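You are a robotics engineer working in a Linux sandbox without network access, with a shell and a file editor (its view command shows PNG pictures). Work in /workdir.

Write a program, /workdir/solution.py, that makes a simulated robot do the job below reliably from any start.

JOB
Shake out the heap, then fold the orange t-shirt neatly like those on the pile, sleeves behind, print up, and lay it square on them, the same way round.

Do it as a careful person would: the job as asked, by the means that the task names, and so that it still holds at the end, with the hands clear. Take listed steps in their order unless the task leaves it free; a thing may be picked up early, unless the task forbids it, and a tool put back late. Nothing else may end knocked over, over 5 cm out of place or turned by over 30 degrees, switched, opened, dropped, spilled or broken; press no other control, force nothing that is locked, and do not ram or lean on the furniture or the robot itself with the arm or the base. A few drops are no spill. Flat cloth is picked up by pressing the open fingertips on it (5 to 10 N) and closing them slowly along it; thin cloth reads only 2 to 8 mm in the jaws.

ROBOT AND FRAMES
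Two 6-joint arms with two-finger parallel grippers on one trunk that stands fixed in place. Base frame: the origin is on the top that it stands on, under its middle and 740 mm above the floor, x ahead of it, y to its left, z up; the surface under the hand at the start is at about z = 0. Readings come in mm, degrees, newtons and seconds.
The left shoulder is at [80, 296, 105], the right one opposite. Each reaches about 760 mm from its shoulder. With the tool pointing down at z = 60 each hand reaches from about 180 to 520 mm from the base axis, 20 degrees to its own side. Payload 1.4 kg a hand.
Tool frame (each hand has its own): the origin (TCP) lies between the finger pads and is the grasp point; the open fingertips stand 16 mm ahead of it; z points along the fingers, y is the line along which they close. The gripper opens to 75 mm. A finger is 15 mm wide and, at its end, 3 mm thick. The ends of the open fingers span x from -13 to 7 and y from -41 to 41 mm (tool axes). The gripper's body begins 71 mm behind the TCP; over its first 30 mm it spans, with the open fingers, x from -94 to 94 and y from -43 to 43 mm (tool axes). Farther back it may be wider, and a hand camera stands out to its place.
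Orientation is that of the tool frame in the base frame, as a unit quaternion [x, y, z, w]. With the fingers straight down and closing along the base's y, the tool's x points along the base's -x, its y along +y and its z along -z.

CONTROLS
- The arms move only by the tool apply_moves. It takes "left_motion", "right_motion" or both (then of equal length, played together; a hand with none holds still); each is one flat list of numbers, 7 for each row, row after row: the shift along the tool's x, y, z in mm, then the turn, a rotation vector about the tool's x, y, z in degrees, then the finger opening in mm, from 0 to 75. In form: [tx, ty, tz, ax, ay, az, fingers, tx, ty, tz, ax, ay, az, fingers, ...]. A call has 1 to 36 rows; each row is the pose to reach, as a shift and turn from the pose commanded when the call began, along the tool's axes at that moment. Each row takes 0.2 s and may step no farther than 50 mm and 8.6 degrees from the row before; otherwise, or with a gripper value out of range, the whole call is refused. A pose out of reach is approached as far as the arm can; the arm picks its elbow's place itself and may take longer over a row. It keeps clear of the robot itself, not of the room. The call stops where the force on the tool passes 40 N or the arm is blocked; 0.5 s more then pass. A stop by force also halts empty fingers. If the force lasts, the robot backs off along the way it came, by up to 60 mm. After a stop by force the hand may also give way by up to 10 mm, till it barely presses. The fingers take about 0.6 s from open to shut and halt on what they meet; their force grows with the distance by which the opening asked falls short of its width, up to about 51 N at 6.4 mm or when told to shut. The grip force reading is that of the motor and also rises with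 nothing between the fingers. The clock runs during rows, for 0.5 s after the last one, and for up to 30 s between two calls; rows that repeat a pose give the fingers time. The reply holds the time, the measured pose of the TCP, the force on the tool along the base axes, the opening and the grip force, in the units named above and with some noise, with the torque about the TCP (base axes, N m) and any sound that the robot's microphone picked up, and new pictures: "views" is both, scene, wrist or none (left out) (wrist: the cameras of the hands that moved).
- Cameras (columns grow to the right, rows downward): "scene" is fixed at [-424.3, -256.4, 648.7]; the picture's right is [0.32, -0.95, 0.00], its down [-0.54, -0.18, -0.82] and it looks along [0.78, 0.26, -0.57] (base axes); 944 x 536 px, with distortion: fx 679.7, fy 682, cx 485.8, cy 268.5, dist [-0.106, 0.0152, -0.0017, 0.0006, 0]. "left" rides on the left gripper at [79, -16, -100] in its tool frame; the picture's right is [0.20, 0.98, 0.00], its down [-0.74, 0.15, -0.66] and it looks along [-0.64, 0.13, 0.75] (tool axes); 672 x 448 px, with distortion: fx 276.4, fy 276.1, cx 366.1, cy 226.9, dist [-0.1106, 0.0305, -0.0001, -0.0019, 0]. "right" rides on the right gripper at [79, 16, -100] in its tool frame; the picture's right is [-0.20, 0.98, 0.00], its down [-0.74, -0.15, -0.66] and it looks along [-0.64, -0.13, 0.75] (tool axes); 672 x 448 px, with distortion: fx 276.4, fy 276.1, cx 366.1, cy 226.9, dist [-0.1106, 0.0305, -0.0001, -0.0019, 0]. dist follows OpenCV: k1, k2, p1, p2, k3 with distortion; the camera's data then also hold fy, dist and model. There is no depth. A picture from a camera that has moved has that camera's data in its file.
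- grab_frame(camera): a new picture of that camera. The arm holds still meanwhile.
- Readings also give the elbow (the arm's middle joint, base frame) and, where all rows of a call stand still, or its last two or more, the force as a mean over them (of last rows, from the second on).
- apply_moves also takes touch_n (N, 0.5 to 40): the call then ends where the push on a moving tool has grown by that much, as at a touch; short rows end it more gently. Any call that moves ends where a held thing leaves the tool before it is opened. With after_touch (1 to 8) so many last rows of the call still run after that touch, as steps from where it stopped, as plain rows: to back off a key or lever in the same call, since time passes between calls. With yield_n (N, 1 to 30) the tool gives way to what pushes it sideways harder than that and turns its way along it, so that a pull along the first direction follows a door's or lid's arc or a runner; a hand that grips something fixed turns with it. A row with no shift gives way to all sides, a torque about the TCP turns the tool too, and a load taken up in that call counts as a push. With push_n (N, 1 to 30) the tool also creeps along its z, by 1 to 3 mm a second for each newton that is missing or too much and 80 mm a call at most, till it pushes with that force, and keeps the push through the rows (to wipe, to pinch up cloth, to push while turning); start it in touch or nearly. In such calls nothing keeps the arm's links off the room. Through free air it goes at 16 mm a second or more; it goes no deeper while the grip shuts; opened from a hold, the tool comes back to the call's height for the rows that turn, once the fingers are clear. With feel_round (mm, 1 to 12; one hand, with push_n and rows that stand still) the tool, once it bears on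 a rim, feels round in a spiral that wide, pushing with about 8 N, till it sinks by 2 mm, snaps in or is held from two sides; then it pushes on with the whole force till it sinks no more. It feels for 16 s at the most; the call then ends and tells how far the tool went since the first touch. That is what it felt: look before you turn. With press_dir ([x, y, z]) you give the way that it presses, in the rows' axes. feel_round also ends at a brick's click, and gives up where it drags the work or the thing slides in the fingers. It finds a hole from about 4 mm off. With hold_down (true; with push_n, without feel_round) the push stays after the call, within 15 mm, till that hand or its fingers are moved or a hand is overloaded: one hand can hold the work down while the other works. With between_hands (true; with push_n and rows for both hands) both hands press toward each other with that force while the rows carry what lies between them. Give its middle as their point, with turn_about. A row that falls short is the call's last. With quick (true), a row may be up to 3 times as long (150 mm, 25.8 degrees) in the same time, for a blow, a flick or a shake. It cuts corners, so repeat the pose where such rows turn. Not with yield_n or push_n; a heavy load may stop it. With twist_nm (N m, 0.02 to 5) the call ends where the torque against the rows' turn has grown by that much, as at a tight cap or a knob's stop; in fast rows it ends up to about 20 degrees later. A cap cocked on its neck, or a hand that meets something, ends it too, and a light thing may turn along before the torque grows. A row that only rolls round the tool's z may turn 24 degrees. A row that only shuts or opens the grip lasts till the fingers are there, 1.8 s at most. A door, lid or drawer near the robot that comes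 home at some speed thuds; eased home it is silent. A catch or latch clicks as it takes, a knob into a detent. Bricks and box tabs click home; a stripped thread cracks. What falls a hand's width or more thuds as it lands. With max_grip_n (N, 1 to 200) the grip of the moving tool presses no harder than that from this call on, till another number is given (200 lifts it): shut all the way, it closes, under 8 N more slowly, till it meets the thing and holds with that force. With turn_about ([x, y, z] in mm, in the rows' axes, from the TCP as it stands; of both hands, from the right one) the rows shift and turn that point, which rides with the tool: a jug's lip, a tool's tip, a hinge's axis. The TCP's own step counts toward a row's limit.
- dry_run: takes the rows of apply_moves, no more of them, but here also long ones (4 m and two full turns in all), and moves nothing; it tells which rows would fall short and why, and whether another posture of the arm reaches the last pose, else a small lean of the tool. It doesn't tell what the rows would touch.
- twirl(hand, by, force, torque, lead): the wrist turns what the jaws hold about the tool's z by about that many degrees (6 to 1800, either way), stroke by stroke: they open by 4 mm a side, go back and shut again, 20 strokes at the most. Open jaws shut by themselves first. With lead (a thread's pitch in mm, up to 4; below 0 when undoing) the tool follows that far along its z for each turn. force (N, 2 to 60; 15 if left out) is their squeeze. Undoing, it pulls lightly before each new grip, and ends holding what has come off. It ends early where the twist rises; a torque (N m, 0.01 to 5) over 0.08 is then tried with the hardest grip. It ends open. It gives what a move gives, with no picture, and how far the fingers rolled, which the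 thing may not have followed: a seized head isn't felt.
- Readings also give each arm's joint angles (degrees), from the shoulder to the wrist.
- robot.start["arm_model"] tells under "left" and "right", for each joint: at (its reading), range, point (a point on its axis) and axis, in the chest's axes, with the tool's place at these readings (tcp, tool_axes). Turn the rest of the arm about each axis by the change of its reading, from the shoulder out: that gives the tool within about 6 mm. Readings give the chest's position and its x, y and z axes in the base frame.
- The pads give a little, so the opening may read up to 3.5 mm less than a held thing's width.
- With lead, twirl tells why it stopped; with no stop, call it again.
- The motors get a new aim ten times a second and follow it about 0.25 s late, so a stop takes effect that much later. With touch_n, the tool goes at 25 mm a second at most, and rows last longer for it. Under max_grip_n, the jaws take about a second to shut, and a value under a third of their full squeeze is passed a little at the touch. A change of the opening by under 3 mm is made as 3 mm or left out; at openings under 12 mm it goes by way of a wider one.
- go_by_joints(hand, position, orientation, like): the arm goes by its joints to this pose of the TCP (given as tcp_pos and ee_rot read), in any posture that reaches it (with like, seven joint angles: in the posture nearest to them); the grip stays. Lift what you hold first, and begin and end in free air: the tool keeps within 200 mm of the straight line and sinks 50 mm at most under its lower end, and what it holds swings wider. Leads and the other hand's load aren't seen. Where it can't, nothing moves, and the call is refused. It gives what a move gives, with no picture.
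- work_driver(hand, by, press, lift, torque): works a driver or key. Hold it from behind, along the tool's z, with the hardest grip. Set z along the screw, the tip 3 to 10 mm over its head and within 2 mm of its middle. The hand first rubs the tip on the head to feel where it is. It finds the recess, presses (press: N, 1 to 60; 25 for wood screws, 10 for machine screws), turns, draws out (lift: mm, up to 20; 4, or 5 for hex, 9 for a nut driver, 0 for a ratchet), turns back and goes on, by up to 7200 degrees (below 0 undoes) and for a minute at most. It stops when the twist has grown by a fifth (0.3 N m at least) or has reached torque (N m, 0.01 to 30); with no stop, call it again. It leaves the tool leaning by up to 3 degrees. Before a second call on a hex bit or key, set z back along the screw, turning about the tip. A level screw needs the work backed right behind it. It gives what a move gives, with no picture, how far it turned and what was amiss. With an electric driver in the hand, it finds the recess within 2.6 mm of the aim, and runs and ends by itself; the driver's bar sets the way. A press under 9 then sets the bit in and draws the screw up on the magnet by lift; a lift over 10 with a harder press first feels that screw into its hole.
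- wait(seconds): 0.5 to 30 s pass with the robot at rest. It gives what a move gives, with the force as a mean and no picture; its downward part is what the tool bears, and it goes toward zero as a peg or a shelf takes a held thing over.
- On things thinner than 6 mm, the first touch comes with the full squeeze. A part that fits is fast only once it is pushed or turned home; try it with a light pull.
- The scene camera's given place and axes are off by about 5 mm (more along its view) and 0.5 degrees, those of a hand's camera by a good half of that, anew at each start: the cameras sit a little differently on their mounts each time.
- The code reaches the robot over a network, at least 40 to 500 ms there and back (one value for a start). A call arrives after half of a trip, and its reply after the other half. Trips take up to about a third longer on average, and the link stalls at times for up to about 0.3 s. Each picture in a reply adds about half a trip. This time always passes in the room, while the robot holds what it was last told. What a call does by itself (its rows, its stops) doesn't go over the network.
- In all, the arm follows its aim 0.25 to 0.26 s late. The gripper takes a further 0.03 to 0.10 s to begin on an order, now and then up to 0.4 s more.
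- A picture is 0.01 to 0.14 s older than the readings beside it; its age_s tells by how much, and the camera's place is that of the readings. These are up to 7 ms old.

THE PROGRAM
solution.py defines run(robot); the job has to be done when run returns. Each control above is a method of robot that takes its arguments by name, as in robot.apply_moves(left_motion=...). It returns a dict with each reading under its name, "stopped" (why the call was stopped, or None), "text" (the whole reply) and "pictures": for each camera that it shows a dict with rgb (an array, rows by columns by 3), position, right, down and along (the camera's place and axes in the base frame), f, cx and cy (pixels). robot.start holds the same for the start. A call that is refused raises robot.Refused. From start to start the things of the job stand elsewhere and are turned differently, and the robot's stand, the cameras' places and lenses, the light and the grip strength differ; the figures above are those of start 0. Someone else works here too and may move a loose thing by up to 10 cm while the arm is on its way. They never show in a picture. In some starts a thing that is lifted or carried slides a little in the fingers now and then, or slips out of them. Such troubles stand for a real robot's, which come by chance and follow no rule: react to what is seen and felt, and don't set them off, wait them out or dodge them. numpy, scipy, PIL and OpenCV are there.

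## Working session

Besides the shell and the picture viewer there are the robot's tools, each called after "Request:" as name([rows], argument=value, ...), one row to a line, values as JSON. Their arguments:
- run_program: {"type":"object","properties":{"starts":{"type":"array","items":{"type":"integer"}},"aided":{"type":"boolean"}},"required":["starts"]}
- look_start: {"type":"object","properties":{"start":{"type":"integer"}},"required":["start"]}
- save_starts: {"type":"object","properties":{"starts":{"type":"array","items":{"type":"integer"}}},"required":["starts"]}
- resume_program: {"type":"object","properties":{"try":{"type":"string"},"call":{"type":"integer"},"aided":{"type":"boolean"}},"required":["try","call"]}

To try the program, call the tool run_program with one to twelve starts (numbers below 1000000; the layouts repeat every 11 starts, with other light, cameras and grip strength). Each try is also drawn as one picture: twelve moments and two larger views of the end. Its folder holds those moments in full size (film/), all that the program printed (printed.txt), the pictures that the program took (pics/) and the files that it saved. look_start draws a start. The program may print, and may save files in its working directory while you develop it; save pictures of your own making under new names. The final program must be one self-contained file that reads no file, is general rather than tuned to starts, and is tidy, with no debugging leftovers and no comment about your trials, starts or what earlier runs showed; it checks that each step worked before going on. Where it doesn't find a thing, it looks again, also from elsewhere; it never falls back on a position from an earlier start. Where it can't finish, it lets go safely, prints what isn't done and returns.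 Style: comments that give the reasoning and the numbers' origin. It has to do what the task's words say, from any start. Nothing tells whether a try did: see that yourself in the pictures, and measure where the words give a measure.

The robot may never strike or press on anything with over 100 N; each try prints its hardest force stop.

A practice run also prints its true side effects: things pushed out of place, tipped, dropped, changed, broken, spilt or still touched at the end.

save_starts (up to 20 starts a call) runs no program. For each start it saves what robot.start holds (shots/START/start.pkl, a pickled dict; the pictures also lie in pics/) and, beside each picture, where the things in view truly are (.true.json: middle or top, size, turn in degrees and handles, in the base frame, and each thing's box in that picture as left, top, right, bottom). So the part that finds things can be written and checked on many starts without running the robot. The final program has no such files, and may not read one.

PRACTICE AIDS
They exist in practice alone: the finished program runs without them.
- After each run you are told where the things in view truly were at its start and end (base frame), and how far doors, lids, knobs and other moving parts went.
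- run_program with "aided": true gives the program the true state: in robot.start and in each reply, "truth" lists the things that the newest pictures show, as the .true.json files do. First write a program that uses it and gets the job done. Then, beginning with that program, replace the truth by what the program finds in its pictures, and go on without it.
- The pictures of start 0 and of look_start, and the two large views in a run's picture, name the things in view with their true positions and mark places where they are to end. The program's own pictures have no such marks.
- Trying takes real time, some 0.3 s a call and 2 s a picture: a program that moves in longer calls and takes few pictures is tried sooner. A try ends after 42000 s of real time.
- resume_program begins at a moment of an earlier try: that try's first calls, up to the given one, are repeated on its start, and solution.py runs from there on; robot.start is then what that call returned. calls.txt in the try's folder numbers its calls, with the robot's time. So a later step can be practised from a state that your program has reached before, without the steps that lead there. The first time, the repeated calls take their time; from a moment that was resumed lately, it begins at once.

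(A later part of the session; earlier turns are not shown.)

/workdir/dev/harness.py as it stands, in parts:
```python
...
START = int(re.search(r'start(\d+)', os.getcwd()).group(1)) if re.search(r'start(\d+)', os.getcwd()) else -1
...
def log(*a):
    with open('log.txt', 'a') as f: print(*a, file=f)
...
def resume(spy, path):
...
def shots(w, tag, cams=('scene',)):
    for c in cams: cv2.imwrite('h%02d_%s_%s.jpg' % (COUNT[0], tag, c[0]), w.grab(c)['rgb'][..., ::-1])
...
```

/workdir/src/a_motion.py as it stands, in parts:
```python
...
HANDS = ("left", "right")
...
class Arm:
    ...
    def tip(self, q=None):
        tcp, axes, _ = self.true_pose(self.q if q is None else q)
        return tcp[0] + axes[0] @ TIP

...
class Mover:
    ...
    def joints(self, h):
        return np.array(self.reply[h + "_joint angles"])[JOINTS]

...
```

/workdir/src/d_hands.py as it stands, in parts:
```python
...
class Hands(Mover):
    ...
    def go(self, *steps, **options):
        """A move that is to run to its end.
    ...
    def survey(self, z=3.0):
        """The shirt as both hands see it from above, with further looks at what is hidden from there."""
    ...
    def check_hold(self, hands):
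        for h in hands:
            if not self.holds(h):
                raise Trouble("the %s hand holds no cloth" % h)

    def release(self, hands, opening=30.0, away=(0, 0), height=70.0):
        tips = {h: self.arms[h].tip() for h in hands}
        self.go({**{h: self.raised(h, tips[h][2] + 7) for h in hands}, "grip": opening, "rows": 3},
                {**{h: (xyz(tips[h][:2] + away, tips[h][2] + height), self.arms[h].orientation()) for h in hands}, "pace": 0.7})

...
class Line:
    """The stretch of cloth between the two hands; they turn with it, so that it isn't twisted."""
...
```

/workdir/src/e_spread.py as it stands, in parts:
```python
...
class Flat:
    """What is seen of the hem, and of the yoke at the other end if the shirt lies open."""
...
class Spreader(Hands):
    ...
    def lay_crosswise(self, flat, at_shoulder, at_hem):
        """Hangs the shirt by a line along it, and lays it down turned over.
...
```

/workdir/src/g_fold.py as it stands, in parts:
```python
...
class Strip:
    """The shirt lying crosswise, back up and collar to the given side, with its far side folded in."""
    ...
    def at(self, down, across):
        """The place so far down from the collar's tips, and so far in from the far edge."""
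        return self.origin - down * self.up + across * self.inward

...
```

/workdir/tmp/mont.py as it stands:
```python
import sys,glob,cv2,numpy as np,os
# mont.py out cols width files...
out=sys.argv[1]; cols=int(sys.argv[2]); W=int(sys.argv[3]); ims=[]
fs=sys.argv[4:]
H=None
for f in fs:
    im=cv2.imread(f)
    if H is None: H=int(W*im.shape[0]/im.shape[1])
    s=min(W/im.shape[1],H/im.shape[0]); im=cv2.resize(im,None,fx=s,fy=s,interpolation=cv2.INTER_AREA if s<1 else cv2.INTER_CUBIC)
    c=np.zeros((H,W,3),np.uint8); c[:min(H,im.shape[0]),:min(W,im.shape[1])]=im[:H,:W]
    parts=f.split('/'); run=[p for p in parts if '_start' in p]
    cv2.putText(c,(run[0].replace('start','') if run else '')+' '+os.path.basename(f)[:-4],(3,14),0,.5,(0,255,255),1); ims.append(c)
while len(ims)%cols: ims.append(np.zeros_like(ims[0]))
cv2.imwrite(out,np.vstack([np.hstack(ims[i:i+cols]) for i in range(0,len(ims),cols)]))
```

```bash
cd /workdir; cat src/a_motion.py; cat dev/e21.py; cat dev/mk.sh
```

```text
import itertools

import cv2
import numpy as np
from scipy import ndimage
from scipy.spatial.transform import Rotation

HANDS = ("left", "right")
OTHER = {"left": "right", "right": "left"}
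SIDE = {"left": 1.0, "right": -1.0}          # sign of the arm's y
JOINTS = [0, 1, 3, 4, 5, 6]                  # the third of the seven readings is a dummy
TIP = np.array([-3.0, 0.0, 16.0])            # middle of the fingertips' ends, tool frame
OPEN = 75.0
ROW_MM, ROW_DEG = 48.0, 8.3                  # just inside a row's limits of 50 mm and 8.6 degrees


class Trouble(Exception):
    """A step did not work; the message says what was seen or felt."""


class Missed(Trouble):
    """A pinch took no cloth, and everything lies as it did."""


# ---------------------------------------------------------------- geometry

def unit(v):
    v = np.asarray(v, float)
    return v / (np.linalg.norm(v, axis=-1, keepdims=True) + 1e-12)


def heading(v):
    return float(np.degrees(np.arctan2(v[1], v[0])))


def direction(degrees):
    return np.array([np.cos(np.radians(degrees)), np.sin(np.radians(degrees))])


def wrap(degrees):
    return (degrees + 180.0) % 360.0 - 180.0


def turn(rotvec_degrees):
    return Rotation.from_rotvec(np.radians(rotvec_degrees)).as_matrix()


def turn_between(a, b):
    """Rotation vector (degrees, in a's axes) that takes orientation a to b."""
    return np.degrees(Rotation.from_matrix(a.T @ b).as_rotvec())


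def tool(yaw, lean=0.0):
    """Fingers down, closing square to the heading `yaw` and leaning to point that way."""
    return turn([0, 0, yaw]) @ turn([0, 180.0 - lean, 0])


def tilted(out, tilt):
    """Fingers down and closing along `out`, with the gripper's body leaning that way."""
    return turn(tilt * np.cross([0, 0, 1], xyz(out, 0))) @ tool(heading(out) - 90)


def xyz(xy, z):
    return np.array([xy[0], xy[1], z], float)


# ---------------------------------------------------------------- one arm

class Room:
    """The bounds of the free space over the table, and the robot's fixed parts as balls."""

    def __init__(self):
        self.far, self.left, self.right = 435.0, 440.0, -420.0      # cautious, until measured
        mast = [[0, 0, 30, 55], [0, 0, 90, 40], [-25, 0, 170, 30], [-50, 0, 250, 30]]
        # Shoulders and foot plates, with the 30 mm that the robot itself keeps from them.
        bases = [[60, side * y, z, r] for side in (1, -1) for y, z, r in ((300, 97, 78), (228, 0, 72), (372, 0, 72))]
        self.fixed = np.array(mast + bases, float)
        self.caution = 0.0              # more clearance, for a move that is tried again


class Arm:
    """Kinematics of one arm, both as the motors read it and as it truly stands."""

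    # Balls that cover the hand, tool frame: x, y, z, radius (from the gripper's stated spans).
    HAND = np.array([[-45, 0, -160, 38], [-45, 0, -115, 40], [-70, 32, -72, 24], [-70, -32, -72, 24],
                     [-15, 25, -62, 26], [-15, -25, -62, 26], [30, 0, -110, 16], [85, 0, -105, 16],
                     [-3, 22, -14, 20], [-3, -22, -14, 20]], float)

    def __init__(self, name, start, room):
        model, chest = start["arm_model"][name], np.array(start["chest position"])
        self.name, self.room = name, room
        self.zero = np.array(model["at"])[JOINTS]
        self.limits = np.array(model["range"])[JOINTS] + [2.0, -2.0]
        self.limits[2, 0] = 25.0            # the arm is straight at 12 degrees, and rows can't be followed near there
        axes = unit(np.array(model["axis"])[JOINTS])
        self.cross = np.cross(np.eye(3), axes[:, None])
        self.axes, self.points = axes, np.array(model["point"])[JOINTS] + chest
        self.base = self.points[0, :2]
        self.tcp = np.array(model["tcp"]) + chest
        self.axes0 = Rotation.from_matrix(np.array(model["tool_axes"]).T).as_matrix()
        _, shoulder, elbow, wrist, motor, _ = self.points
        ahead = axes[4] * np.sign((motor - wrist) @ axes[4])
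        hump = 55 * unit(np.cross(wrist - elbow, axes[2]))     # the forearm starts off the elbow's axis
        balls = [(1, shoulder + f * (elbow - shoulder), 40) for f in (0.25, 0.5, 0.75, 1.0)]
        balls += [(2, elbow + f * (wrist - elbow) + (1 - f) * hump, 40) for f in (0, 0.25, 0.5, 0.75, 1)]
        balls += [(3, motor + 25 * ahead, 42)]
        balls += [(5, self.tcp + self.axes0 @ b[:3], b[3]) for b in self.HAND]
        self.link, self.centres, self.radii = (np.array(v) for v in zip(*balls))
        # What the calibration finds: joint offsets, a shift, and how the camera sits on its mount.
        self.offset, self.shift = np.zeros(6), np.zeros(3)
        self.mount_turn, self.mount_shift = np.zeros(3), np.zeros(3)
        lens = start["pictures"][name]
        place, axes_now = np.array(start[name + "_tcp_pos"]), Rotation.from_quat(start[name + "_ee_rot"]).as_matrix()
        self.lens_at = axes_now.T @ (lens["position"] - place)
        self.lens_axes = axes_now.T @ np.stack([lens["right"], lens["down"], lens["along"]], 1)
        self.q, self.grip = self.zero.copy(), OPEN         # as commanded
        self.commanded = (place, axes_now)

    def links(self, q):
        """Each link's turn and shift away from the start posture, for rows of joint readings."""
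        angle = np.radians(np.atleast_2d(q) - self.zero)[..., None, None]
        own = np.eye(3) + np.sin(angle) * self.cross + (1 - np.cos(angle)) * (self.cross @ self.cross)
        slip = self.points - (own @ self.points[..., None])[..., 0]
        turns, shifts = [own[:, 0]], [slip[:, 0]]
        for i in range(1, 6):
            shifts.append(shifts[-1] + (turns[-1] @ slip[:, i, :, None])[..., 0])
            turns.append(turns[-1] @ own[:, i])
        return np.stack(turns, 1), np.stack(shifts, 1)

    def read_pose(self, q, shift=0.0):
        """TCP, tool axes and the balls' centres, where the robot believes them to be."""
        turns, shifts = self.links(q)
        shifts = shifts + shift
        balls = (turns[:, self.link] @ self.centres[..., None])[..., 0] + shifts[:, self.link]
        return turns[:, 5] @ self.tcp + shifts[:, 5], turns[:, 5] @ self.axes0, balls

    def true_pose(self, q):
        return self.read_pose(q + self.offset, self.shift)

    def tip(self, q=None):
        tcp, axes, _ = self.true_pose(self.q if q is None else q)
        return tcp[0] + axes[0] @ TIP

    def orientation(self, q=None):
        return self.true_pose(self.q if q is None else q)[1][0]

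    def lens(self, tcp, axes):
        return tcp + axes @ (self.lens_at + self.mount_shift), axes @ turn(self.mount_turn) @ self.lens_axes

    def balls(self, q=None):
        return np.c_[self.true_pose(self.q if q is None else q)[2][0], self.radii]

    def crowding(self, q, balls, read, others):
        """By how many mm (or degrees) each clearance is missed.

        The room meets the true `balls`; the robot guards itself by those it has `read`, and `others`."""
        room, r, n = self.room, self.radii, len(balls)
        hand, hand_r = read[:, -len(self.HAND):], self.HAND[:, 3]
        # The elbow swings out behind the table, where the walls have door frames and ledges: more room there.
        aside = r + np.where(self.link < 3, 45, 15) + 0.6 * np.maximum(-80 - balls[..., 0], 0)
        gaps = [room.far - 12 - r - balls[..., 0], room.left - aside - balls[..., 1],
                balls[..., 1] - aside - room.right, (balls[..., 2] - r - 4)[:, :-2],
                6 * (q - self.limits[:, 0]) - room.caution, 6 * (self.limits[:, 1] - q) - room.caution]
        # Where the wrist's centre comes over the arm's base, the first joint would have to whirl round.
        ahead = ((hand[:, 0, :2] - self.base) * direction(-SIDE[self.name] * q[:, 0]).T).sum(1, keepdims=True)
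        gaps.append(2 * (ahead - 30) - room.caution)
        # The margins are those at which dry_run stops objecting, plus a few millimetres.
        for mine, mine_r, theirs, their_r, margin in (
                (read[:, 4:], r[4:], others, r, 31),
                (hand, hand_r, room.fixed[None, :, :3], room.fixed[:, 3], 14),
                (hand, hand_r, read[:, :4], r[:4], 22)):
            apart = np.linalg.norm(mine[:, :, None] - theirs[:, None], axis=-1)
            gaps.append((apart - mine_r[:, None] - their_r - margin - room.caution).min(2).reshape(n, -1))
        return np.maximum(-np.hstack(gaps), 0)


def reach(tip, axes, firm=(0.6, 0.2, 0.4), exact=3.0):
    """Task: the fingertips at `tip`. The orientation gives way, most easily about the closing line."""
    def task(tcp, now):
        return np.hstack([exact * (tcp + now @ TIP - tip), turn_between(axes, now) * firm])
    return task


# ---------------------------------------------------------------- both arms

class Mover:
    """Plans paths in joint space and plays them as rows."""

    def __init__(self, robot):
        self.robot, self.reply, self.room = robot, robot.start, Room()
        self.arms = {h: Arm(h, robot.start, self.room) for h in HANDS}
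        self.adrift = set(HANDS)        # the hands whose commanded pose is in doubt
        self.unplayed = ()              # the steps that were left when a move last stopped short
        self.anchor()

    def joints(self, h):
        return np.array(self.reply[h + "_joint angles"])[JOINTS]

    def take_reading(self, h):
        self.arms[h].q = self.joints(h)
        self.arms[h].commanded = (np.array(self.reply[h + "_tcp_pos"]), Rotation.from_quat(self.reply[h + "_ee_rot"]).as_matrix())

    def anchor(self):
        """Rows count from the commanded pose, which can't be read: where it is in doubt, command the present one."""
        for h in sorted(self.adrift):
            self.take_reading(h)
            try:
                self.reply = self.robot.go_by_joints(hand=h, position=list(self.reply[h + "_tcp_pos"]),
                                                     orientation=list(self.reply[h + "_ee_rot"]),
                                                     like=list(self.reply[h + "_joint angles"]))
                self.adrift.remove(h)
            except self.robot.Refused:
                pass            # the measured pose is then the best guess, good to some millimetres

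    def solve(self, tasks, near, steps=40):
        """Postures near `near` that best meet each hand's task(tcp, axes) = 0 and keep their clearances.

        A hand without a task stays as it is. Returns the postures and the cost that remains."""
        hands, n = list(tasks), 6 * len(tasks)
        probe = np.vstack([np.zeros(n), 0.02 * np.eye(n)])
        still = {h: self.arms[h].read_pose(near[h])[2] for h in HANDS if h not in tasks}
        q, best, damping = np.concatenate([near[h] for h in hands]), None, 0.02
        for _ in range(steps):
            tried = dict(zip(hands, np.split(q + probe, len(hands), 1)))
            poses = {h: self.arms[h].true_pose(tried[h]) for h in hands}
            read = {**still, **{h: self.arms[h].read_pose(tried[h])[2] for h in hands}}
            miss = np.hstack([tasks[h](*poses[h][:2]) for h in hands]
                             + [3 * self.arms[h].crowding(tried[h], poses[h][2], read[h], read[OTHER[h]]) for h in hands])
            cost = miss[0] @ miss[0]
            if best is None or cost < best[1]:
                settled = best is not None and best[1] - cost < 1e-3 * cost + 0.01
                best, damping = (q, cost, miss), damping / 3
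                if settled:
                    break
            else:
                damping = 6 * damping + 0.05
            slope = (best[2][1:] - best[2][0]) / 0.02
            step = np.linalg.solve(slope @ slope.T + damping * np.eye(n), -slope @ best[2][0])
            q = best[0] + step * min(1.0, 25.0 / (np.abs(step).max() + 1e-9))
        return {**near, **dict(zip(hands, np.split(best[0], len(hands))))}, best[1]

    def postures(self, aims, near):
        """Postures for {hand: (tip, axes)}."""
        return self.solve({h: reach(*aim) for h, aim in aims.items()}, near)[0]

    def stretch_of(self, h, a, b):
        """The share of one row's limit that the step between two postures takes."""
        tcp, axes, _ = self.arms[h].read_pose(np.array([a, b]))
        return max(np.linalg.norm(tcp[1] - tcp[0]) / ROW_MM, np.linalg.norm(turn_between(*axes)) / ROW_DEG)

    def leg(self, a, b, hands, straight, pace, rows):
        """Postures, one a row, from a to b; the fingertips go straight, or as the joints take them."""
        def blend(f):
            return {h: a[h] + f * (b[h] - a[h]) for h in HANDS}

        quarters = [blend(f) for f in np.linspace(0, 1, 5)]
        length = max(sum(self.stretch_of(h, u[h], v[h]) for u, v in zip(quarters, quarters[1:])) for h in hands)
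        n = max(rows, int(np.ceil(1.05 * length / pace)))
        path = [a]
        for k in range(1, n):
            f, guide, tasks = k / n, blend(k / n), {}
            for h in hands:
                arm = self.arms[h]
                tip = (1 - f) * arm.tip(a[h]) + f * arm.tip(b[h]) if straight else arm.tip(guide[h])
                tasks[h] = reach(tip, arm.orientation(guide[h]), (0.5, 0.5, 0.5), 3.0 if straight else 0.3)
            path.append(self.solve(tasks, {h: path[-1][h] + (b[h] - a[h]) / n for h in HANDS}, 8)[0])
        return path[1:] + [b]

    def move(self, *steps, pace=1.0, **options):
        """Plays steps in one go. A step holds for each moving hand (tip, axes) or a joint posture.

        It may also hold "grip" (one opening, or one a hand), "rows" (at least so many) and "pace"
        (share of the greatest speed). Returns None, or why the robot stopped short."""
        hands = [h for h in HANDS if any(h in s or h in np.atleast_1d(s.get("hold", ())) for s in steps)]
        q = {h: self.arms[h].q for h in HANDS}
        grip = {h: self.arms[h].grip for h in HANDS}
        limit = 3.0 if options.get("quick") else 1.0
        rows, owners = [], []
        for index, step in enumerate(steps):
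            aims = {h: step[h] for h in hands if isinstance(step.get(h), tuple)}
            given = {h: np.asarray(step[h], float) for h in hands if h in step and h not in aims}
            if self.room.caution:
                aims.update({h: (self.arms[h].tip(given[h]), self.arms[h].orientation(given[h])) for h in given})
            goal = self.postures(aims, {**q, **given}) if aims else {**q, **given}
            path = self.leg(q, goal, hands, step.get("straight", not given), limit * step.get("pace", pace),
                            step.get("rows", 1))
            want = step.get("grip", {})
            want = {**grip, **(want if isinstance(want, dict) else dict.fromkeys(hands, want))}
            for k, there in enumerate(path, 1):
                parts = next(n for n in itertools.count(1) if all(
                    self.stretch_of(h, *pair) < limit for h in hands
                    for pair in itertools.pairwise(np.linspace(q[h], there[h], n + 1))))
                for part in range(1, parts + 1):
                    f = (k - 1 + part / parts) / len(path)
                    rows.append({h: (q[h] + part / parts * (there[h] - q[h]), grip[h] + f * (want[h] - grip[h]))
                                 for h in hands})
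                q = there
            grip, owners = want, owners + [index] * (len(rows) - len(owners))
        for first in range(0, len(rows), 36):
            why = self.play(rows[first:first + 36], options)
            if why:
                apart = [sum(np.linalg.norm(row[h][0] - self.arms[h].q) for h in hands) for row in rows[first:first + 36]]
                self.unplayed = steps[owners[first + np.argmin(apart)]:]
                return why
        return None

    def play(self, rows, options):
        motions, poses = {}, {}
        for h in rows[0]:
            place, axes = self.arms[h].commanded
            poses[h] = self.arms[h].read_pose(np.array([row[h][0] for row in rows]))
            table = np.c_[(poses[h][0] - place) @ axes, turn_between(axes, poses[h][1]), [row[h][1] for row in rows]]
            motions[h + "_motion"] = table.ravel().tolist()
        self.reply = self.robot.apply_moves(**motions, **options)
        why = self.reply["stopped"] or ("out of reach" if "out of reach" in self.reply["text"] else None)
        for h in rows[0]:
            arm = self.arms[h]
            arm.q, arm.grip = rows[-1][h]
            arm.commanded = (poses[h][0][-1], poses[h][1][-1])
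            if why:
                # The command was cut off near where the hand stands; the next anchor makes that exact.
                self.take_reading(h)
                self.adrift.add(h)
                if arm.grip > 0 or self.reply[h + "_opening"] > 15:
                    arm.grip = float(np.clip(self.reply[h + "_opening"], 0, OPEN))
        return why
LIMIT, HARD = 2500, 3000
def experiment(spy):
    w = resume(spy, '/workdir/dev/state017/5.pkl')
    w.find_pile(np.array([215., -485, 0])); w.home = w.pile
    w.stack(w.fold())
    w.slide_home()
    w.packet(direction(w.pile[2]), on_pile=True)
    shots(w, 'end')
#!/bin/bash
# mk.sh experiment-file | final
cd /workdir
if [ "$1" = final ]; then cat src/[a-z]_*.py | grep -v '#D$' > solution.py
else ( echo 'import os; os.environ["OPENBLAS_NUM_THREADS"]="1"; os.environ["OMP_NUM_THREADS"]="1"'; cat src/[a-z]_*.py dev/harness.py $@ ) > solution.py; fi
python3 -m py_compile solution.py && wc -l solution.py
```

```bash
cd /workdir; cat > dev/e22.py <<'EOF'
LIMIT, HARD = 2500, 3000
def peek(w, tag, n=1):
    log('PEEK', tag, {h: np.round(w.arms[h].tip(w.joints(h))) for h in HANDS})
    for k in range(n): shots(w, tag + str(k))
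def lay(self, path, y=0.0):
    w = self.hands
    steps = [{**self.at((x, y), *rest), "pace": 0.7} for x, *rest in path]
    peek(w, 'a', 3)
    w.go(steps[0]); peek(w, 'b', 5)
    w.go(steps[1]); peek(w, 'c', 1)
    w.go(*steps[2:])
    w.release(HANDS)
Line.lay = lay
def experiment(spy):
    w = resume(spy, '/workdir/runs/031_start%d/state.pkl' % START)
    w.half = np.array([97., 86.]); w.pile = np.array([215., -485, 0])
    w.lay_crosswise(Flat(w.survey()), 96, 88)
    Strip(w.survey(8), -1)
EOF
dev/mk.sh dev/e22.py
```

```text
1891 solution.py
```

Request:
resume_program(try="031_start40", call=84, aided=true)

```text
start 40: the program ran to its end; ended at 240 s after 30 calls; force stops 0; side effects: none; picture: runs/032_start40/film.png
truly, at the start (base frame, mm): small orange t-shirt middle [169.0, -89.0, 22.0], its own corners (two of the hem, then the upper outer ends) [[148.0, -3.0, 2.0], [89.0, -74.0, 10.0], [88.0, -158.0, 15.0], [268.0, -51.0, 1.0]], the middle of its top edge [127.0, -190.0, 7.0], 24% lying open; folded blue t-shirt middle [131.0, -514.0, 30.0], turned -84.0 degrees; folded grey t-shirt middle [138.0, -518.0, 10.0], turned -87.0 degrees
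truly, at the end (base frame, mm): small orange t-shirt middle [288.0, 4.0, 6.0], its own corners (two of the hem, then the upper outer ends) [[191.0, 215.0, 2.0], [339.0, 169.0, 30.0], [263.0, -99.0, 8.0], [172.0, -62.0, 1.0]], the middle of its top edge [296.0, -168.0, 2.0], 71% lying open
```

```bash
cd /workdir; ls runs/032_start40; cut -c1-230 runs/032_start40/log.txt
```

```text
calls.txt
film
film.png
h01_a0_s.jpg
h01_a1_s.jpg
h01_a2_s.jpg
h01_b0_s.jpg
h01_b1_s.jpg
h01_b2_s.jpg
h01_b3_s.jpg
h01_b4_s.jpg
h01_c0_s.jpg
log.txt
pics
printed.txt
solution.py
v01.pkl
v01_side96.jpg
v02.pkl
v02_strip.jpg
#1 go_by 0 rows t=200.6 wall=2211 
#2 go_by 0 rows t=201.4 wall=2212 
#3 apply 1 rows t=202.3 wall=2214  | l [261. 129. 316.] F[ 1. -0.  0.] o74.6 g0 | r [ 259. -129.  316.] F[ 0. -1.  0.] o73.4 g0
#4 wait 0 rows t=203.4 wall=2216 
#5   truth {'top_z': 34.0, 'own_corners': [[364.0, 184.0, 19.0], [129.0, 179.0, 4.0], [155.0, -79.0, 1.0], [306.0, -99.0, 14.0]], 'lies_open': 0.8, 'neck': [271.0, -187.0, 2.0]}
#6   truth {'top_z': 34.0, 'own_corners': [[364.0, 184.0, 19.0], [129.0, 179.0, 4.0], [155.0, -79.0, 1.0], [306.0, -99.0, 14.0]], 'lies_open': 0.8, 'neck': [271.0, -187.0, 2.0]}
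  flat: yoke 1.2 print 3772 up True length 385
  view 1 side96 call 6 area 99580 unseen 0
cost 4.259463923611959e-08
#7 apply 23 rows t=209.9 wall=2230  | l [179. 157.  76.] F[-1.  1. -0.] o34.0 g0 | r [ 174. -172.   78.] F[ 0. -1.  0.] o35.5 g0
#8 apply 4 rows t=211.8 wall=2247  | l [179. 156.  19.] F[-1. -2. 10.] o34.2 g0 | r [ 175. -171.   19.] F[-2. -0.  8.] o32.6 g1
level {'right': np.float64(2.078663625775402), 'left': np.float64(2.9276522792434694)}
#9 apply 8 rows t=214.1 wall=2275  | l [180. 156.  19.] F[-0.  0.  8.] o4.2 g18 | r [ 177. -171.   19.] F[-0.  1.  8.] o3.2 g11
#10 apply 11 rows t=217.1 wall=2329  | l [252. 163. 347.] F[-0.  1. -2.] o4.1 g17 | r [ 252. -162.  343.] F[-1.  0. -0.] o2.7 g9
#11 apply 1 rows t=218.8 wall=2356  | l [251. 183. 349.] F[-1. -3. -1.] o4.1 g17 | r [ 252. -183.  344.] F[-0.  1.  0.] o2.7 g10
#12 apply 1 rows t=219.6 wall=2368  | l [251. 178. 349.] F[-1.  0.  1.] o4.1 g17 | r [ 252. -178.  343.] F[ 0.  0. -1.] o2.7 g9
span 343.071882274763
#13 apply 4 rows t=221.1 wall=2384  | l [252. 180. 348.] F[-0. -0. -0.] o4.1 g17 | r [ 251. -176.  344.] F[-0.  0. -1.] o2.7 g10
PEEK a {'left': array([260., 170., 335.]), 'right': array([ 259., -167.,  336.])}
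#14   truth {'top_z': 349.0, 'own_corners': [[281.0, 197.0, 129.0], [240.0, 171.0, 290.0], [250.0, -112.0, 222.0], [291.0, -81.0, 49.0]], 'lies_open': 0.15, 'neck': [262.0, -171.0, 252.0]}
#15   truth {'top_z': 349.0, 'own_corners': [[278.0, 197.0, 129.0], [240.0, 171.0, 290.0], [251.0, -112.0, 222.0], [289.0, -82.0, 49.0]], 'lies_open': 0.15, 'neck': [262.0, -171.0, 252.0]}
#16   truth {'top_z': 349.0, 'own_corners': [[278.0, 197.0, 129.0], [240.0, 171.0, 290.0], [250.0, -112.0, 222.0], [288.0, -81.0, 49.0]], 'lies_open': 0.14, 'neck': [262.0, -171.0, 252.0]}
#17 apply 6 rows t=223.5 wall=2417  | l [168. 189. 318.] F[ 0. -0.  1.] o4.1 g17 | r [ 118. -173.  317.] F[ 0.  0. -0.] o2.7 g8
PEEK b {'left': array([172., 175., 309.]), 'right': array([ 121., -158.,  311.])}
#18   truth {'top_z': 324.0, 'own_corners': [[199.0, 201.0, 106.0], [149.0, 178.0, 268.0], [114.0, -95.0, 195.0], [150.0, -69.0, 17.0]], 'lies_open': 0.14, 'neck': [120.0, -161.0, 218.0]}
#19   truth {'top_z': 324.0, 'own_corners': [[202.0, 201.0, 107.0], [149.0, 177.0, 268.0], [117.0, -96.0, 195.0], [164.0, -69.0, 19.0]], 'lies_open': 0.16, 'neck': [121.0, -160.0, 218.0]}
#20   truth {'top_z': 324.0, 'own_corners': [[201.0, 202.0, 107.0], [149.0, 177.0, 267.0], [117.0, -96.0, 195.0], [168.0, -71.0, 19.0]], 'lies_open': 0.17, 'neck': [123.0, -161.0, 218.0]}
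#21   truth {'top_z': 324.0, 'own_corners': [[200.0, 202.0, 107.0], [149.0, 177.0, 267.0], [116.0, -96.0, 195.0], [167.0, -71.0, 19.0]], 'lies_open': 0.16, 'neck': [121.0, -160.0, 218.0]}
#22   truth {'top_z': 324.0, 'own_corners': [[198.0, 202.0, 107.0], [149.0, 178.0, 268.0], [117.0, -96.0, 195.0], [159.0, -70.0, 18.0]], 'lies_open': 0.15, 'neck': [121.0, -160.0, 218.0]}
#23 apply 6 rows t=226.1 wall=2462  | l [130. 191. 248.] F[-0.  1.  0.] o4.1 g17 | r [ 157. -170.  252.] F[-0.  1.  1.] o2.7 g8
PEEK c {'left': array([136., 177., 239.]), 'right': array([ 160., -158.,  240.])}
#24   truth {'top_z': 255.0, 'own_corners': [[144.0, 213.0, 35.0], [111.0, 166.0, 200.0], [140.0, -98.0, 120.0], [168.0, -63.0, 1.0]], 'lies_open': 0.16, 'neck': [153.0, -161.0, 147.0]}
#25 apply 12 rows t=229.5 wall=2548  | l [369. 186.  23.] F[-2. -1.  1.] o4.1 g17 | r [ 378. -153.   28.] F[-2.  1.  2.] o2.6 g7
#26 apply 5 rows t=231.3 wall=2580  | l [370. 189.  88.] F[-0.  0. -1.] o30.3 g0 | r [ 378. -158.   94.] F[ 2.  1. -2.] o29.9 g0
#27 apply 34 rows t=238.8 wall=2602  | l [261. 129. 314.] F[-0.  0. -1.] o75.0 g0 | r [ 261. -129.  316.] F[ 0. -1.  1.] o73.6 g0
#28 wait 0 rows t=239.9 wall=2605 
#29   truth {'top_z': 32.0, 'own_corners': [[191.0, 215.0, 2.0], [339.0, 169.0, 30.0], [263.0, -99.0, 8.0], [172.0, -62.0, 1.0]], 'lies_open': 0.71, 'neck': [296.0, -168.0, 2.0]}
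#30   truth {'top_z': 32.0, 'own_corners': [[191.0, 215.0, 2.0], [339.0, 169.0, 30.0], [263.0, -99.0, 8.0], [172.0, -62.0, 1.0]], 'lies_open': 0.71, 'neck': [296.0, -168.0, 2.0]}
strip half 95 length 386 misfit 1.9 head -91 out 4 print 0 [232. 254. 252. 227. 226. 223.] [ 395.8 -186.8]
  view 2 strip call 30 area 86620 unseen 0
FINISHED
```

```bash
cd /workdir; cat > dev/e23.py <<'EOF'
LIMIT, HARD = 25000, 30000
def lay(self, path, y=0.0):
    w = self.hands
    steps = [self.at((x, y), *rest) for x, *rest in path]
    w.go({**steps[0], "rows": 2}, {**steps[1], "rows": 2}, {**steps[2], "pace": 0.7 / 3}, quick=True)
    w.check_hold(HANDS)
    w.release(HANDS)
Line.lay = lay
def experiment(spy):
    w = resume(spy, '/workdir/runs/031_start%d/state.pkl' % START)
    w.half = np.array([97., 86.]); w.pile = np.array([215., -485, 0])
    w.lay_crosswise(Flat(w.survey()), 96, 88)
    Strip(w.survey(8), -1)
EOF
dev/mk.sh dev/e23.py
```

```text
1886 solution.py
```

Request:
resume_program(try="031_start40", call=84, aided=true)

```text
start 40: the program ran to its end; ended at 234 s after 19 calls; force stops 0; side effects: none; picture: runs/033_start40/film.png
truly, at the start (base frame, mm): small orange t-shirt middle [169.0, -89.0, 22.0], its own corners (two of the hem, then the upper outer ends) [[148.0, -3.0, 2.0], [89.0, -74.0, 10.0], [88.0, -158.0, 15.0], [268.0, -51.0, 1.0]], the middle of its top edge [127.0, -190.0, 7.0], 24% lying open; folded blue t-shirt middle [131.0, -514.0, 30.0], turned -84.0 degrees; folded grey t-shirt middle [138.0, -518.0, 10.0], turned -87.0 degrees
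truly, at the end (base frame, mm): small orange t-shirt middle [286.0, 3.0, 5.0], its own corners (two of the hem, then the upper outer ends) [[192.0, 216.0, 2.0], [344.0, 184.0, 7.0], [263.0, -106.0, 10.0], [135.0, -61.0, 1.0]], the middle of its top edge [295.0, -171.0, 2.0], 74% lying open
```

```bash
cd /workdir; cut -c1-230 runs/033_start40/log.txt | tail -14; python tmp/mont.py tmp/m1.jpg 2 660 runs/032_start40/v02*.jpg runs/033_start40/v02*.jpg
```

```text
#10 apply 12 rows t=217.2 wall=152  | l [251. 164. 346.] F[-0.  0.  0.] o3.9 g17 | r [ 252. -164.  343.] F[-1.  1.  2.] o3.1 g13
#11 apply 1 rows t=218.9 wall=201  | l [251. 183. 350.] F[-0. -2.  1.] o3.9 g16 | r [ 251. -183.  344.] F[1. 1. 1.] o3.1 g13
#12 apply 1 rows t=219.7 wall=216  | l [250. 179. 349.] F[-1. -0. -1.] o3.9 g17 | r [ 252. -177.  343.] F[ 0. -0. -1.] o3.1 g13
span 342.55745370825883
#13 apply 4 rows t=221.1 wall=240  | l [252. 179. 349.] F[-1. -0. -0.] o3.9 g17 | r [ 252. -177.  344.] F[-0.  0. -1.] o3.1 g13
#14 apply 15 rows t=225.1 wall=314  | l [374. 185.  26.] F[0. 0. 1.] o3.9 g16 | r [ 376. -162.   27.] F[-2. -1.  0.] o3.1 g13
#15 apply 5 rows t=226.8 wall=342  | l [373. 188.  89.] F[ 1. -0. -2.] o30.1 g0 | r [ 376. -165.   93.] F[-2. -1. -0.] o29.9 g0
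#16 apply 25 rows t=232.8 wall=360  | l [261. 128. 315.] F[-1. -0. -2.] o74.8 g0 | r [ 261. -128.  314.] F[ 0.  0. -0.] o72.9 g0
#17 wait 0 rows t=233.8 wall=363 
#18   truth {'top_z': 23.0, 'own_corners': [[192.0, 216.0, 2.0], [344.0, 184.0, 7.0], [263.0, -106.0, 10.0], [135.0, -61.0, 1.0]], 'lies_open': 0.74, 'neck': [295.0, -171.0, 2.0]}
#19   truth {'top_z': 23.0, 'own_corners': [[192.0, 216.0, 2.0], [344.0, 184.0, 7.0], [263.0, -106.0, 10.0], [135.0, -61.0, 1.0]], 'lies_open': 0.74, 'neck': [295.0, -171.0, 2.0]}
strip half 95 length 386 misfit 2.0 head -92 out 2 print 0 [232. 274. 286. 228. 228. 227.] [ 392.4 -190.9]
  view 2 strip call 19 area 90412 unseen 0
FINISHED
```

View /workdir/tmp/m1.jpg

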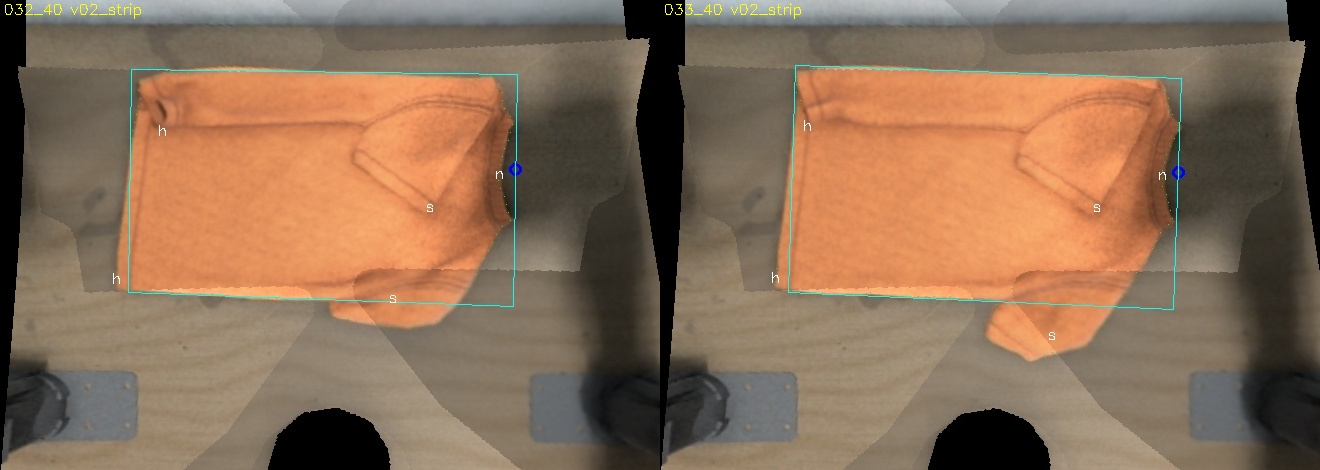

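```bash
cd /workdir; for s in 37 40 41 42; do echo "== $s"; sed -n '/view .* half call/,/view .* packet/p' runs/031_start$s/log.txt | grep -vE "plan|wait" | cut -c1-210 | head -12; grep -m3 "  half (" runs/031_start$s/log.txt; done; cat > tmp/t70.py <<'EOF'
import cv2, glob, numpy as np
ims=[]
for s,v in ((37,12),(40,12),(41,15),(42,19)):
    a=cv2.imread('runs/031_start%d/v%02d_packet.jpg'%(s,v)); a=a[60:340,140:420]; ims.append(cv2.resize(a,None,fx=1.7,fy=1.7,interpolation=cv2.INTER_CUBIC))
row=np.hstack(ims); ims=[]
for s in (37,40,41,42):
    a=cv2.imread(glob.glob('runs/031_start%d/h*down*'%s)[0]); a=a[130:368,330:568]; ims.append(cv2.resize(a,(476,476),interpolation=cv2.INTER_CUBIC))
row2=np.hstack(ims); ims=[]
for s,v in ((37,11),(40,11),(41,14),(42,18)):
    a=cv2.imread('runs/031_start%d/v%02d_half.jpg'%(s,v)); a=a[40:320,300:580]; ims.append(cv2.resize(a,None,fx=1.7,fy=1.7,interpolation=cv2.INTER_CUBIC))
cv2.imwrite('tmp/m1.jpg',np.vstack([np.hstack(ims),row2,row]))
EOF
python tmp/t70.py
```

```text
== 37
  view 11 half call 113 area 63976 unseen 0
#114 apply 21 rows t=267.3 wall=3239  | l [ 183. -148.   94.] F[0. 0. 0.] o37.8 g0 | r [ 421. -184.   92.] F[0. 0. 0.] o37.1 g0
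#115 apply 5 rows t=268.9 wall=3242  | l [ 228. -152.   69.] F[-1.  3. -1.] o37.8 g0 | r [ 381. -185.   71.] F[-2.  0. -1.] o37.1 g0
#116 apply 4 rows t=270.4 wall=3258  | l [ 228. -154.   22.] F[-1.  2.  9.] o37.8 g0 | r [ 383. -184.   20.] F[-6. -2. 11.] o36.8 g0
level {'left': np.float64(13.075388355763964), 'right': np.float64(7.987675898974262)}
#117 apply 8 rows t=272.8 wall=3307  | l [ 245. -154.   22.] F[-0. -1.  2.] o3.5 g42 | r [ 383. -167.   21.] F[-0.  0.  3.] o3.8 g10
#118 apply 19 rows t=277.5 wall=3421  | l [254. 199.  36.] F[-0. -0.  1.] o3.5 g42 | r [379. 187.  43.] F[-3. -4.  0.] o3.8 g10
#119   truth {'top_z': 49.0, 'own_corners': [[301.0, 205.0, 11.0], [352.0, 179.0, 4.0], [288.0, 184.0, 16.0], [267.0, 136.0, 9.0]], 'lies_open': 0.25, 'neck': [324.0, 161.0, 38.0]}
#120 apply 9 rows t=280.1 wall=3483  | l [250. 233. 100.] F[ 0. -2. -0.] o24.3 g0 | r [378. 219.  97.] F[-1. -3. -1.] o24.0 g0
#121 apply 22 rows t=285.3 wall=3502  | l [260. 128. 316.] F[-2.  0. -2.] o74.9 g0 | r [ 260. -126.  316.] F[ 2. -0.  2.] o74.9 g0
#123   truth {'top_z': 36.0, 'own_corners': [[302.0, 206.0, 10.0], [353.0, 179.0, 5.0], [288.0, 184.0, 21.0], [267.0, 135.0, 9.0]], 'lies_open': 0.3, 'neck': [333.0, 238.0, 2.0]}
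#124   truth {'top_z': 36.0, 'own_corners': [[302.0, 206.0, 10.0], [353.0, 179.0, 5.0], [288.0, 184.0, 21.0], [267.0, 135.0, 9.0]], 'lies_open': 0.3, 'neck': [333.0, 238.0, 2.0]}
  half (45, 35) 542
  half (30, 35) 351
  half (60, 35) 138
== 40
  view 11 half call 106 area 61724 unseen 0
#107 apply 19 rows t=264.5 wall=3406  | l [ 169. -141.  100.] F[1. 1. 0.] o36.9 g0 | r [ 419. -163.   87.] F[-0. -0.  1.] o39.6 g0
#108 apply 4 rows t=266.0 wall=3409  | l [ 213. -144.   77.] F[-1.  0.  1.] o36.9 g0 | r [ 377. -165.   66.] F[-1. -0. -1.] o39.6 g0
#109 apply 4 rows t=267.4 wall=3425  | l [ 214. -144.   25.] F[-1.  3.  5.] o36.7 g0 | r [ 384. -161.   16.] F[-2. -2.  5.] o39.8 g0
level {'left': np.float64(11.064227826624181), 'right': np.float64(7.3013663038650325)}
#110 apply 8 rows t=269.8 wall=3472  | l [ 228. -141.   26.] F[-1.  0.  2.] o1.9 g57 | r [ 379. -145.   18.] F[ 0. -1.  4.] o3.7 g18
#111 apply 21 rows t=275.0 wall=3577  | l [241. 203.  38.] F[ 0. -1.  1.] o1.9 g57 | r [375. 198.  36.] F[1. 3. 0.] o3.7 g18
#112   truth {'top_z': 52.0, 'own_corners': [[276.0, 216.0, 14.0], [327.0, 214.0, 15.0], [276.0, 142.0, 14.0], [190.0, 111.0, 1.0]], 'lies_open': 0.28, 'neck': [329.0, 173.0, 26.0]}
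#113 apply 9 rows t=277.7 wall=3633  | l [238. 240. 104.] F[-1. -1. -1.] o24.0 g0 | r [375. 230.  99.] F[-0. -0. -0.] o24.1 g0
#114 apply 23 rows t=283.1 wall=3644  | l [261. 130. 315.] F[-2. -1. -3.] o74.6 g0 | r [ 261. -127.  316.] F[1. 0. 1.] o75.0 g0
#116   truth {'top_z': 53.0, 'own_corners': [[276.0, 218.0, 9.0], [326.0, 215.0, 12.0], [276.0, 142.0, 15.0], [191.0, 107.0, 1.0]], 'lies_open': 0.29, 'neck': [330.0, 223.0, 25.0]}
#117   truth {'top_z': 53.0, 'own_corners': [[276.0, 218.0, 9.0], [326.0, 215.0, 12.0], [276.0, 142.0, 15.0], [191.0, 107.0, 1.0]], 'lies_open': 0.29, 'neck': [330.0, 223.0, 25.0]}
  half (45, 35) 147
== 41
  view 14 half call 144 area 63380 unseen 0
#145 apply 19 rows t=366.4 wall=4672  | l [ 172. -135.   97.] F[1. 1. 1.] o37.0 g0 | r [ 424. -171.   84.] F[ 0.  0. -0.] o38.3 g0
#146 apply 5 rows t=368.1 wall=4676  | l [ 215. -138.   71.] F[-0.  2.  0.] o37.0 g0 | r [ 381. -171.   66.] F[-2. -1. -1.] o38.3 g0
#147 apply 4 rows t=369.6 wall=4692  | l [ 216. -141.   25.] F[-2.  1. 10.] o36.7 g0 | r [ 384. -167.   14.] F[-3. -2.  9.] o38.3 g0
level {'left': np.float64(12.977010245290938), 'right': np.float64(7.463810074377889)}
#148 apply 8 rows t=372.0 wall=4745  | l [ 230. -137.   24.] F[-0. -1.  3.] o1.8 g52 | r [ 384. -153.   16.] F[-0. -0.  3.] o2.6 g25
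#149 apply 19 rows t=376.7 wall=4834  | l [246. 191.  34.] F[ 2. -1.  2.] o1.8 g52 | r [389. 180.  38.] F[-2. -3. -0.] o2.6 g24
#150   truth {'top_z': 55.0, 'own_corners': [[262.0, 198.0, 12.0], [352.0, 198.0, 6.0], [315.0, 129.0, 26.0], [173.0, 108.0, 1.0]], 'lies_open': 0.29, 'neck': [327.0, 166.0, 38.0]}
#151 apply 9 rows t=379.6 wall=4908  | l [243. 226.  97.] F[-1.  0.  1.] o23.5 g0 | r [389. 214.  94.] F[1. 4. 1.] o23.5 g0
#152 apply 24 rows t=385.3 wall=4919  | l [260. 128. 316.] F[2. 2. 1.] o74.8 g0 | r [ 262. -128.  316.] F[0. 0. 1.] o75.0 g0
#154   truth {'top_z': 50.0, 'own_corners': [[263.0, 200.0, 11.0], [352.0, 198.0, 6.0], [315.0, 127.0, 26.0], [173.0, 108.0, 1.0]], 'lies_open': 0.31, 'neck': [340.0, 209.0, 8.0]}
#155   truth {'top_z': 50.0, 'own_corners': [[263.0, 200.0, 11.0], [352.0, 198.0, 6.0], [315.0, 127.0, 26.0], [173.0, 108.0, 1.0]], 'lies_open': 0.31, 'neck': [340.0, 209.0, 8.0]}
  half (45, 35) 130
== 42
  view 18 half call 189 area 60700 unseen 0
#190 apply 19 rows t=473.3 wall=6058  | l [ 191. -117.   87.] F[ 0. -1.  0.] o40.0 g0 | r [ 409. -153.  108.] F[2. 0. 2.] o39.6 g0
#191 apply 4 rows t=474.9 wall=6060  | l [ 235. -121.   65.] F[-0. -1.  0.] o40.0 g0 | r [ 370. -150.   80.] F[-2. -0. -1.] o39.6 g0
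#192 apply 4 rows t=477.0 wall=6086  | l [ 240. -129.   17.] F[-0.  0.  4.] o37.0 g0 | r [ 375. -147.   27.] F[-1. -0.  3.] o39.6 g0
level {'left': np.float64(17.292788869184534), 'right': np.float64(6.003214845146317)}
#193 apply 8 rows t=479.7 wall=6140  | l [ 250. -120.   17.] F[-1.  2.  1.] o3.0 g14 | r [ 375. -128.   28.] F[-1. -2.  3.] o4.1 g16
#194 apply 19 rows t=484.4 wall=6230  | l [244. 219.  26.] F[ 1. -2.  0.] o3.0 g14 | r [357. 218.  46.] F[-2. -4.  0.] o4.1 g16
#195   truth {'top_z': 52.0, 'own_corners': [[237.0, 232.0, 12.0], [326.0, 208.0, 10.0], [265.0, 185.0, 21.0], [272.0, 128.0, 11.0]], 'lies_open': 0.24, 'neck': [303.0, 199.0, 38.0]}
#196 apply 9 rows t=487.7 wall=6301  | l [243. 251.  91.] F[-0. -0. -0.] o23.7 g0 | r [355. 250. 112.] F[ 1.  3. -1.] o24.1 g0
#197 apply 27 rows t=494.1 wall=6312  | l [260. 128. 316.] F[-1.  0. -2.] o74.7 g0 | r [ 261. -128.  316.] F[ 1. -0.  1.] o75.1 g0
#199   truth {'top_z': 57.0, 'own_corners': [[235.0, 232.0, 15.0], [324.0, 209.0, 11.0], [265.0, 184.0, 22.0], [273.0, 127.0, 11.0]], 'lies_open': 0.26, 'neck': [306.0, 229.0, 26.0]}
#200   truth {'top_z': 57.0, 'own_corners': [[235.0, 232.0, 15.0], [324.0, 209.0, 11.0], [265.0, 184.0, 22.0], [273.0, 127.0, 11.0]], 'lies_open': 0.26, 'neck': [306.0, 229.0, 26.0]}
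  half (45, 35) 579
  half (30, 35) 1550
  half (60, 35) 306
```

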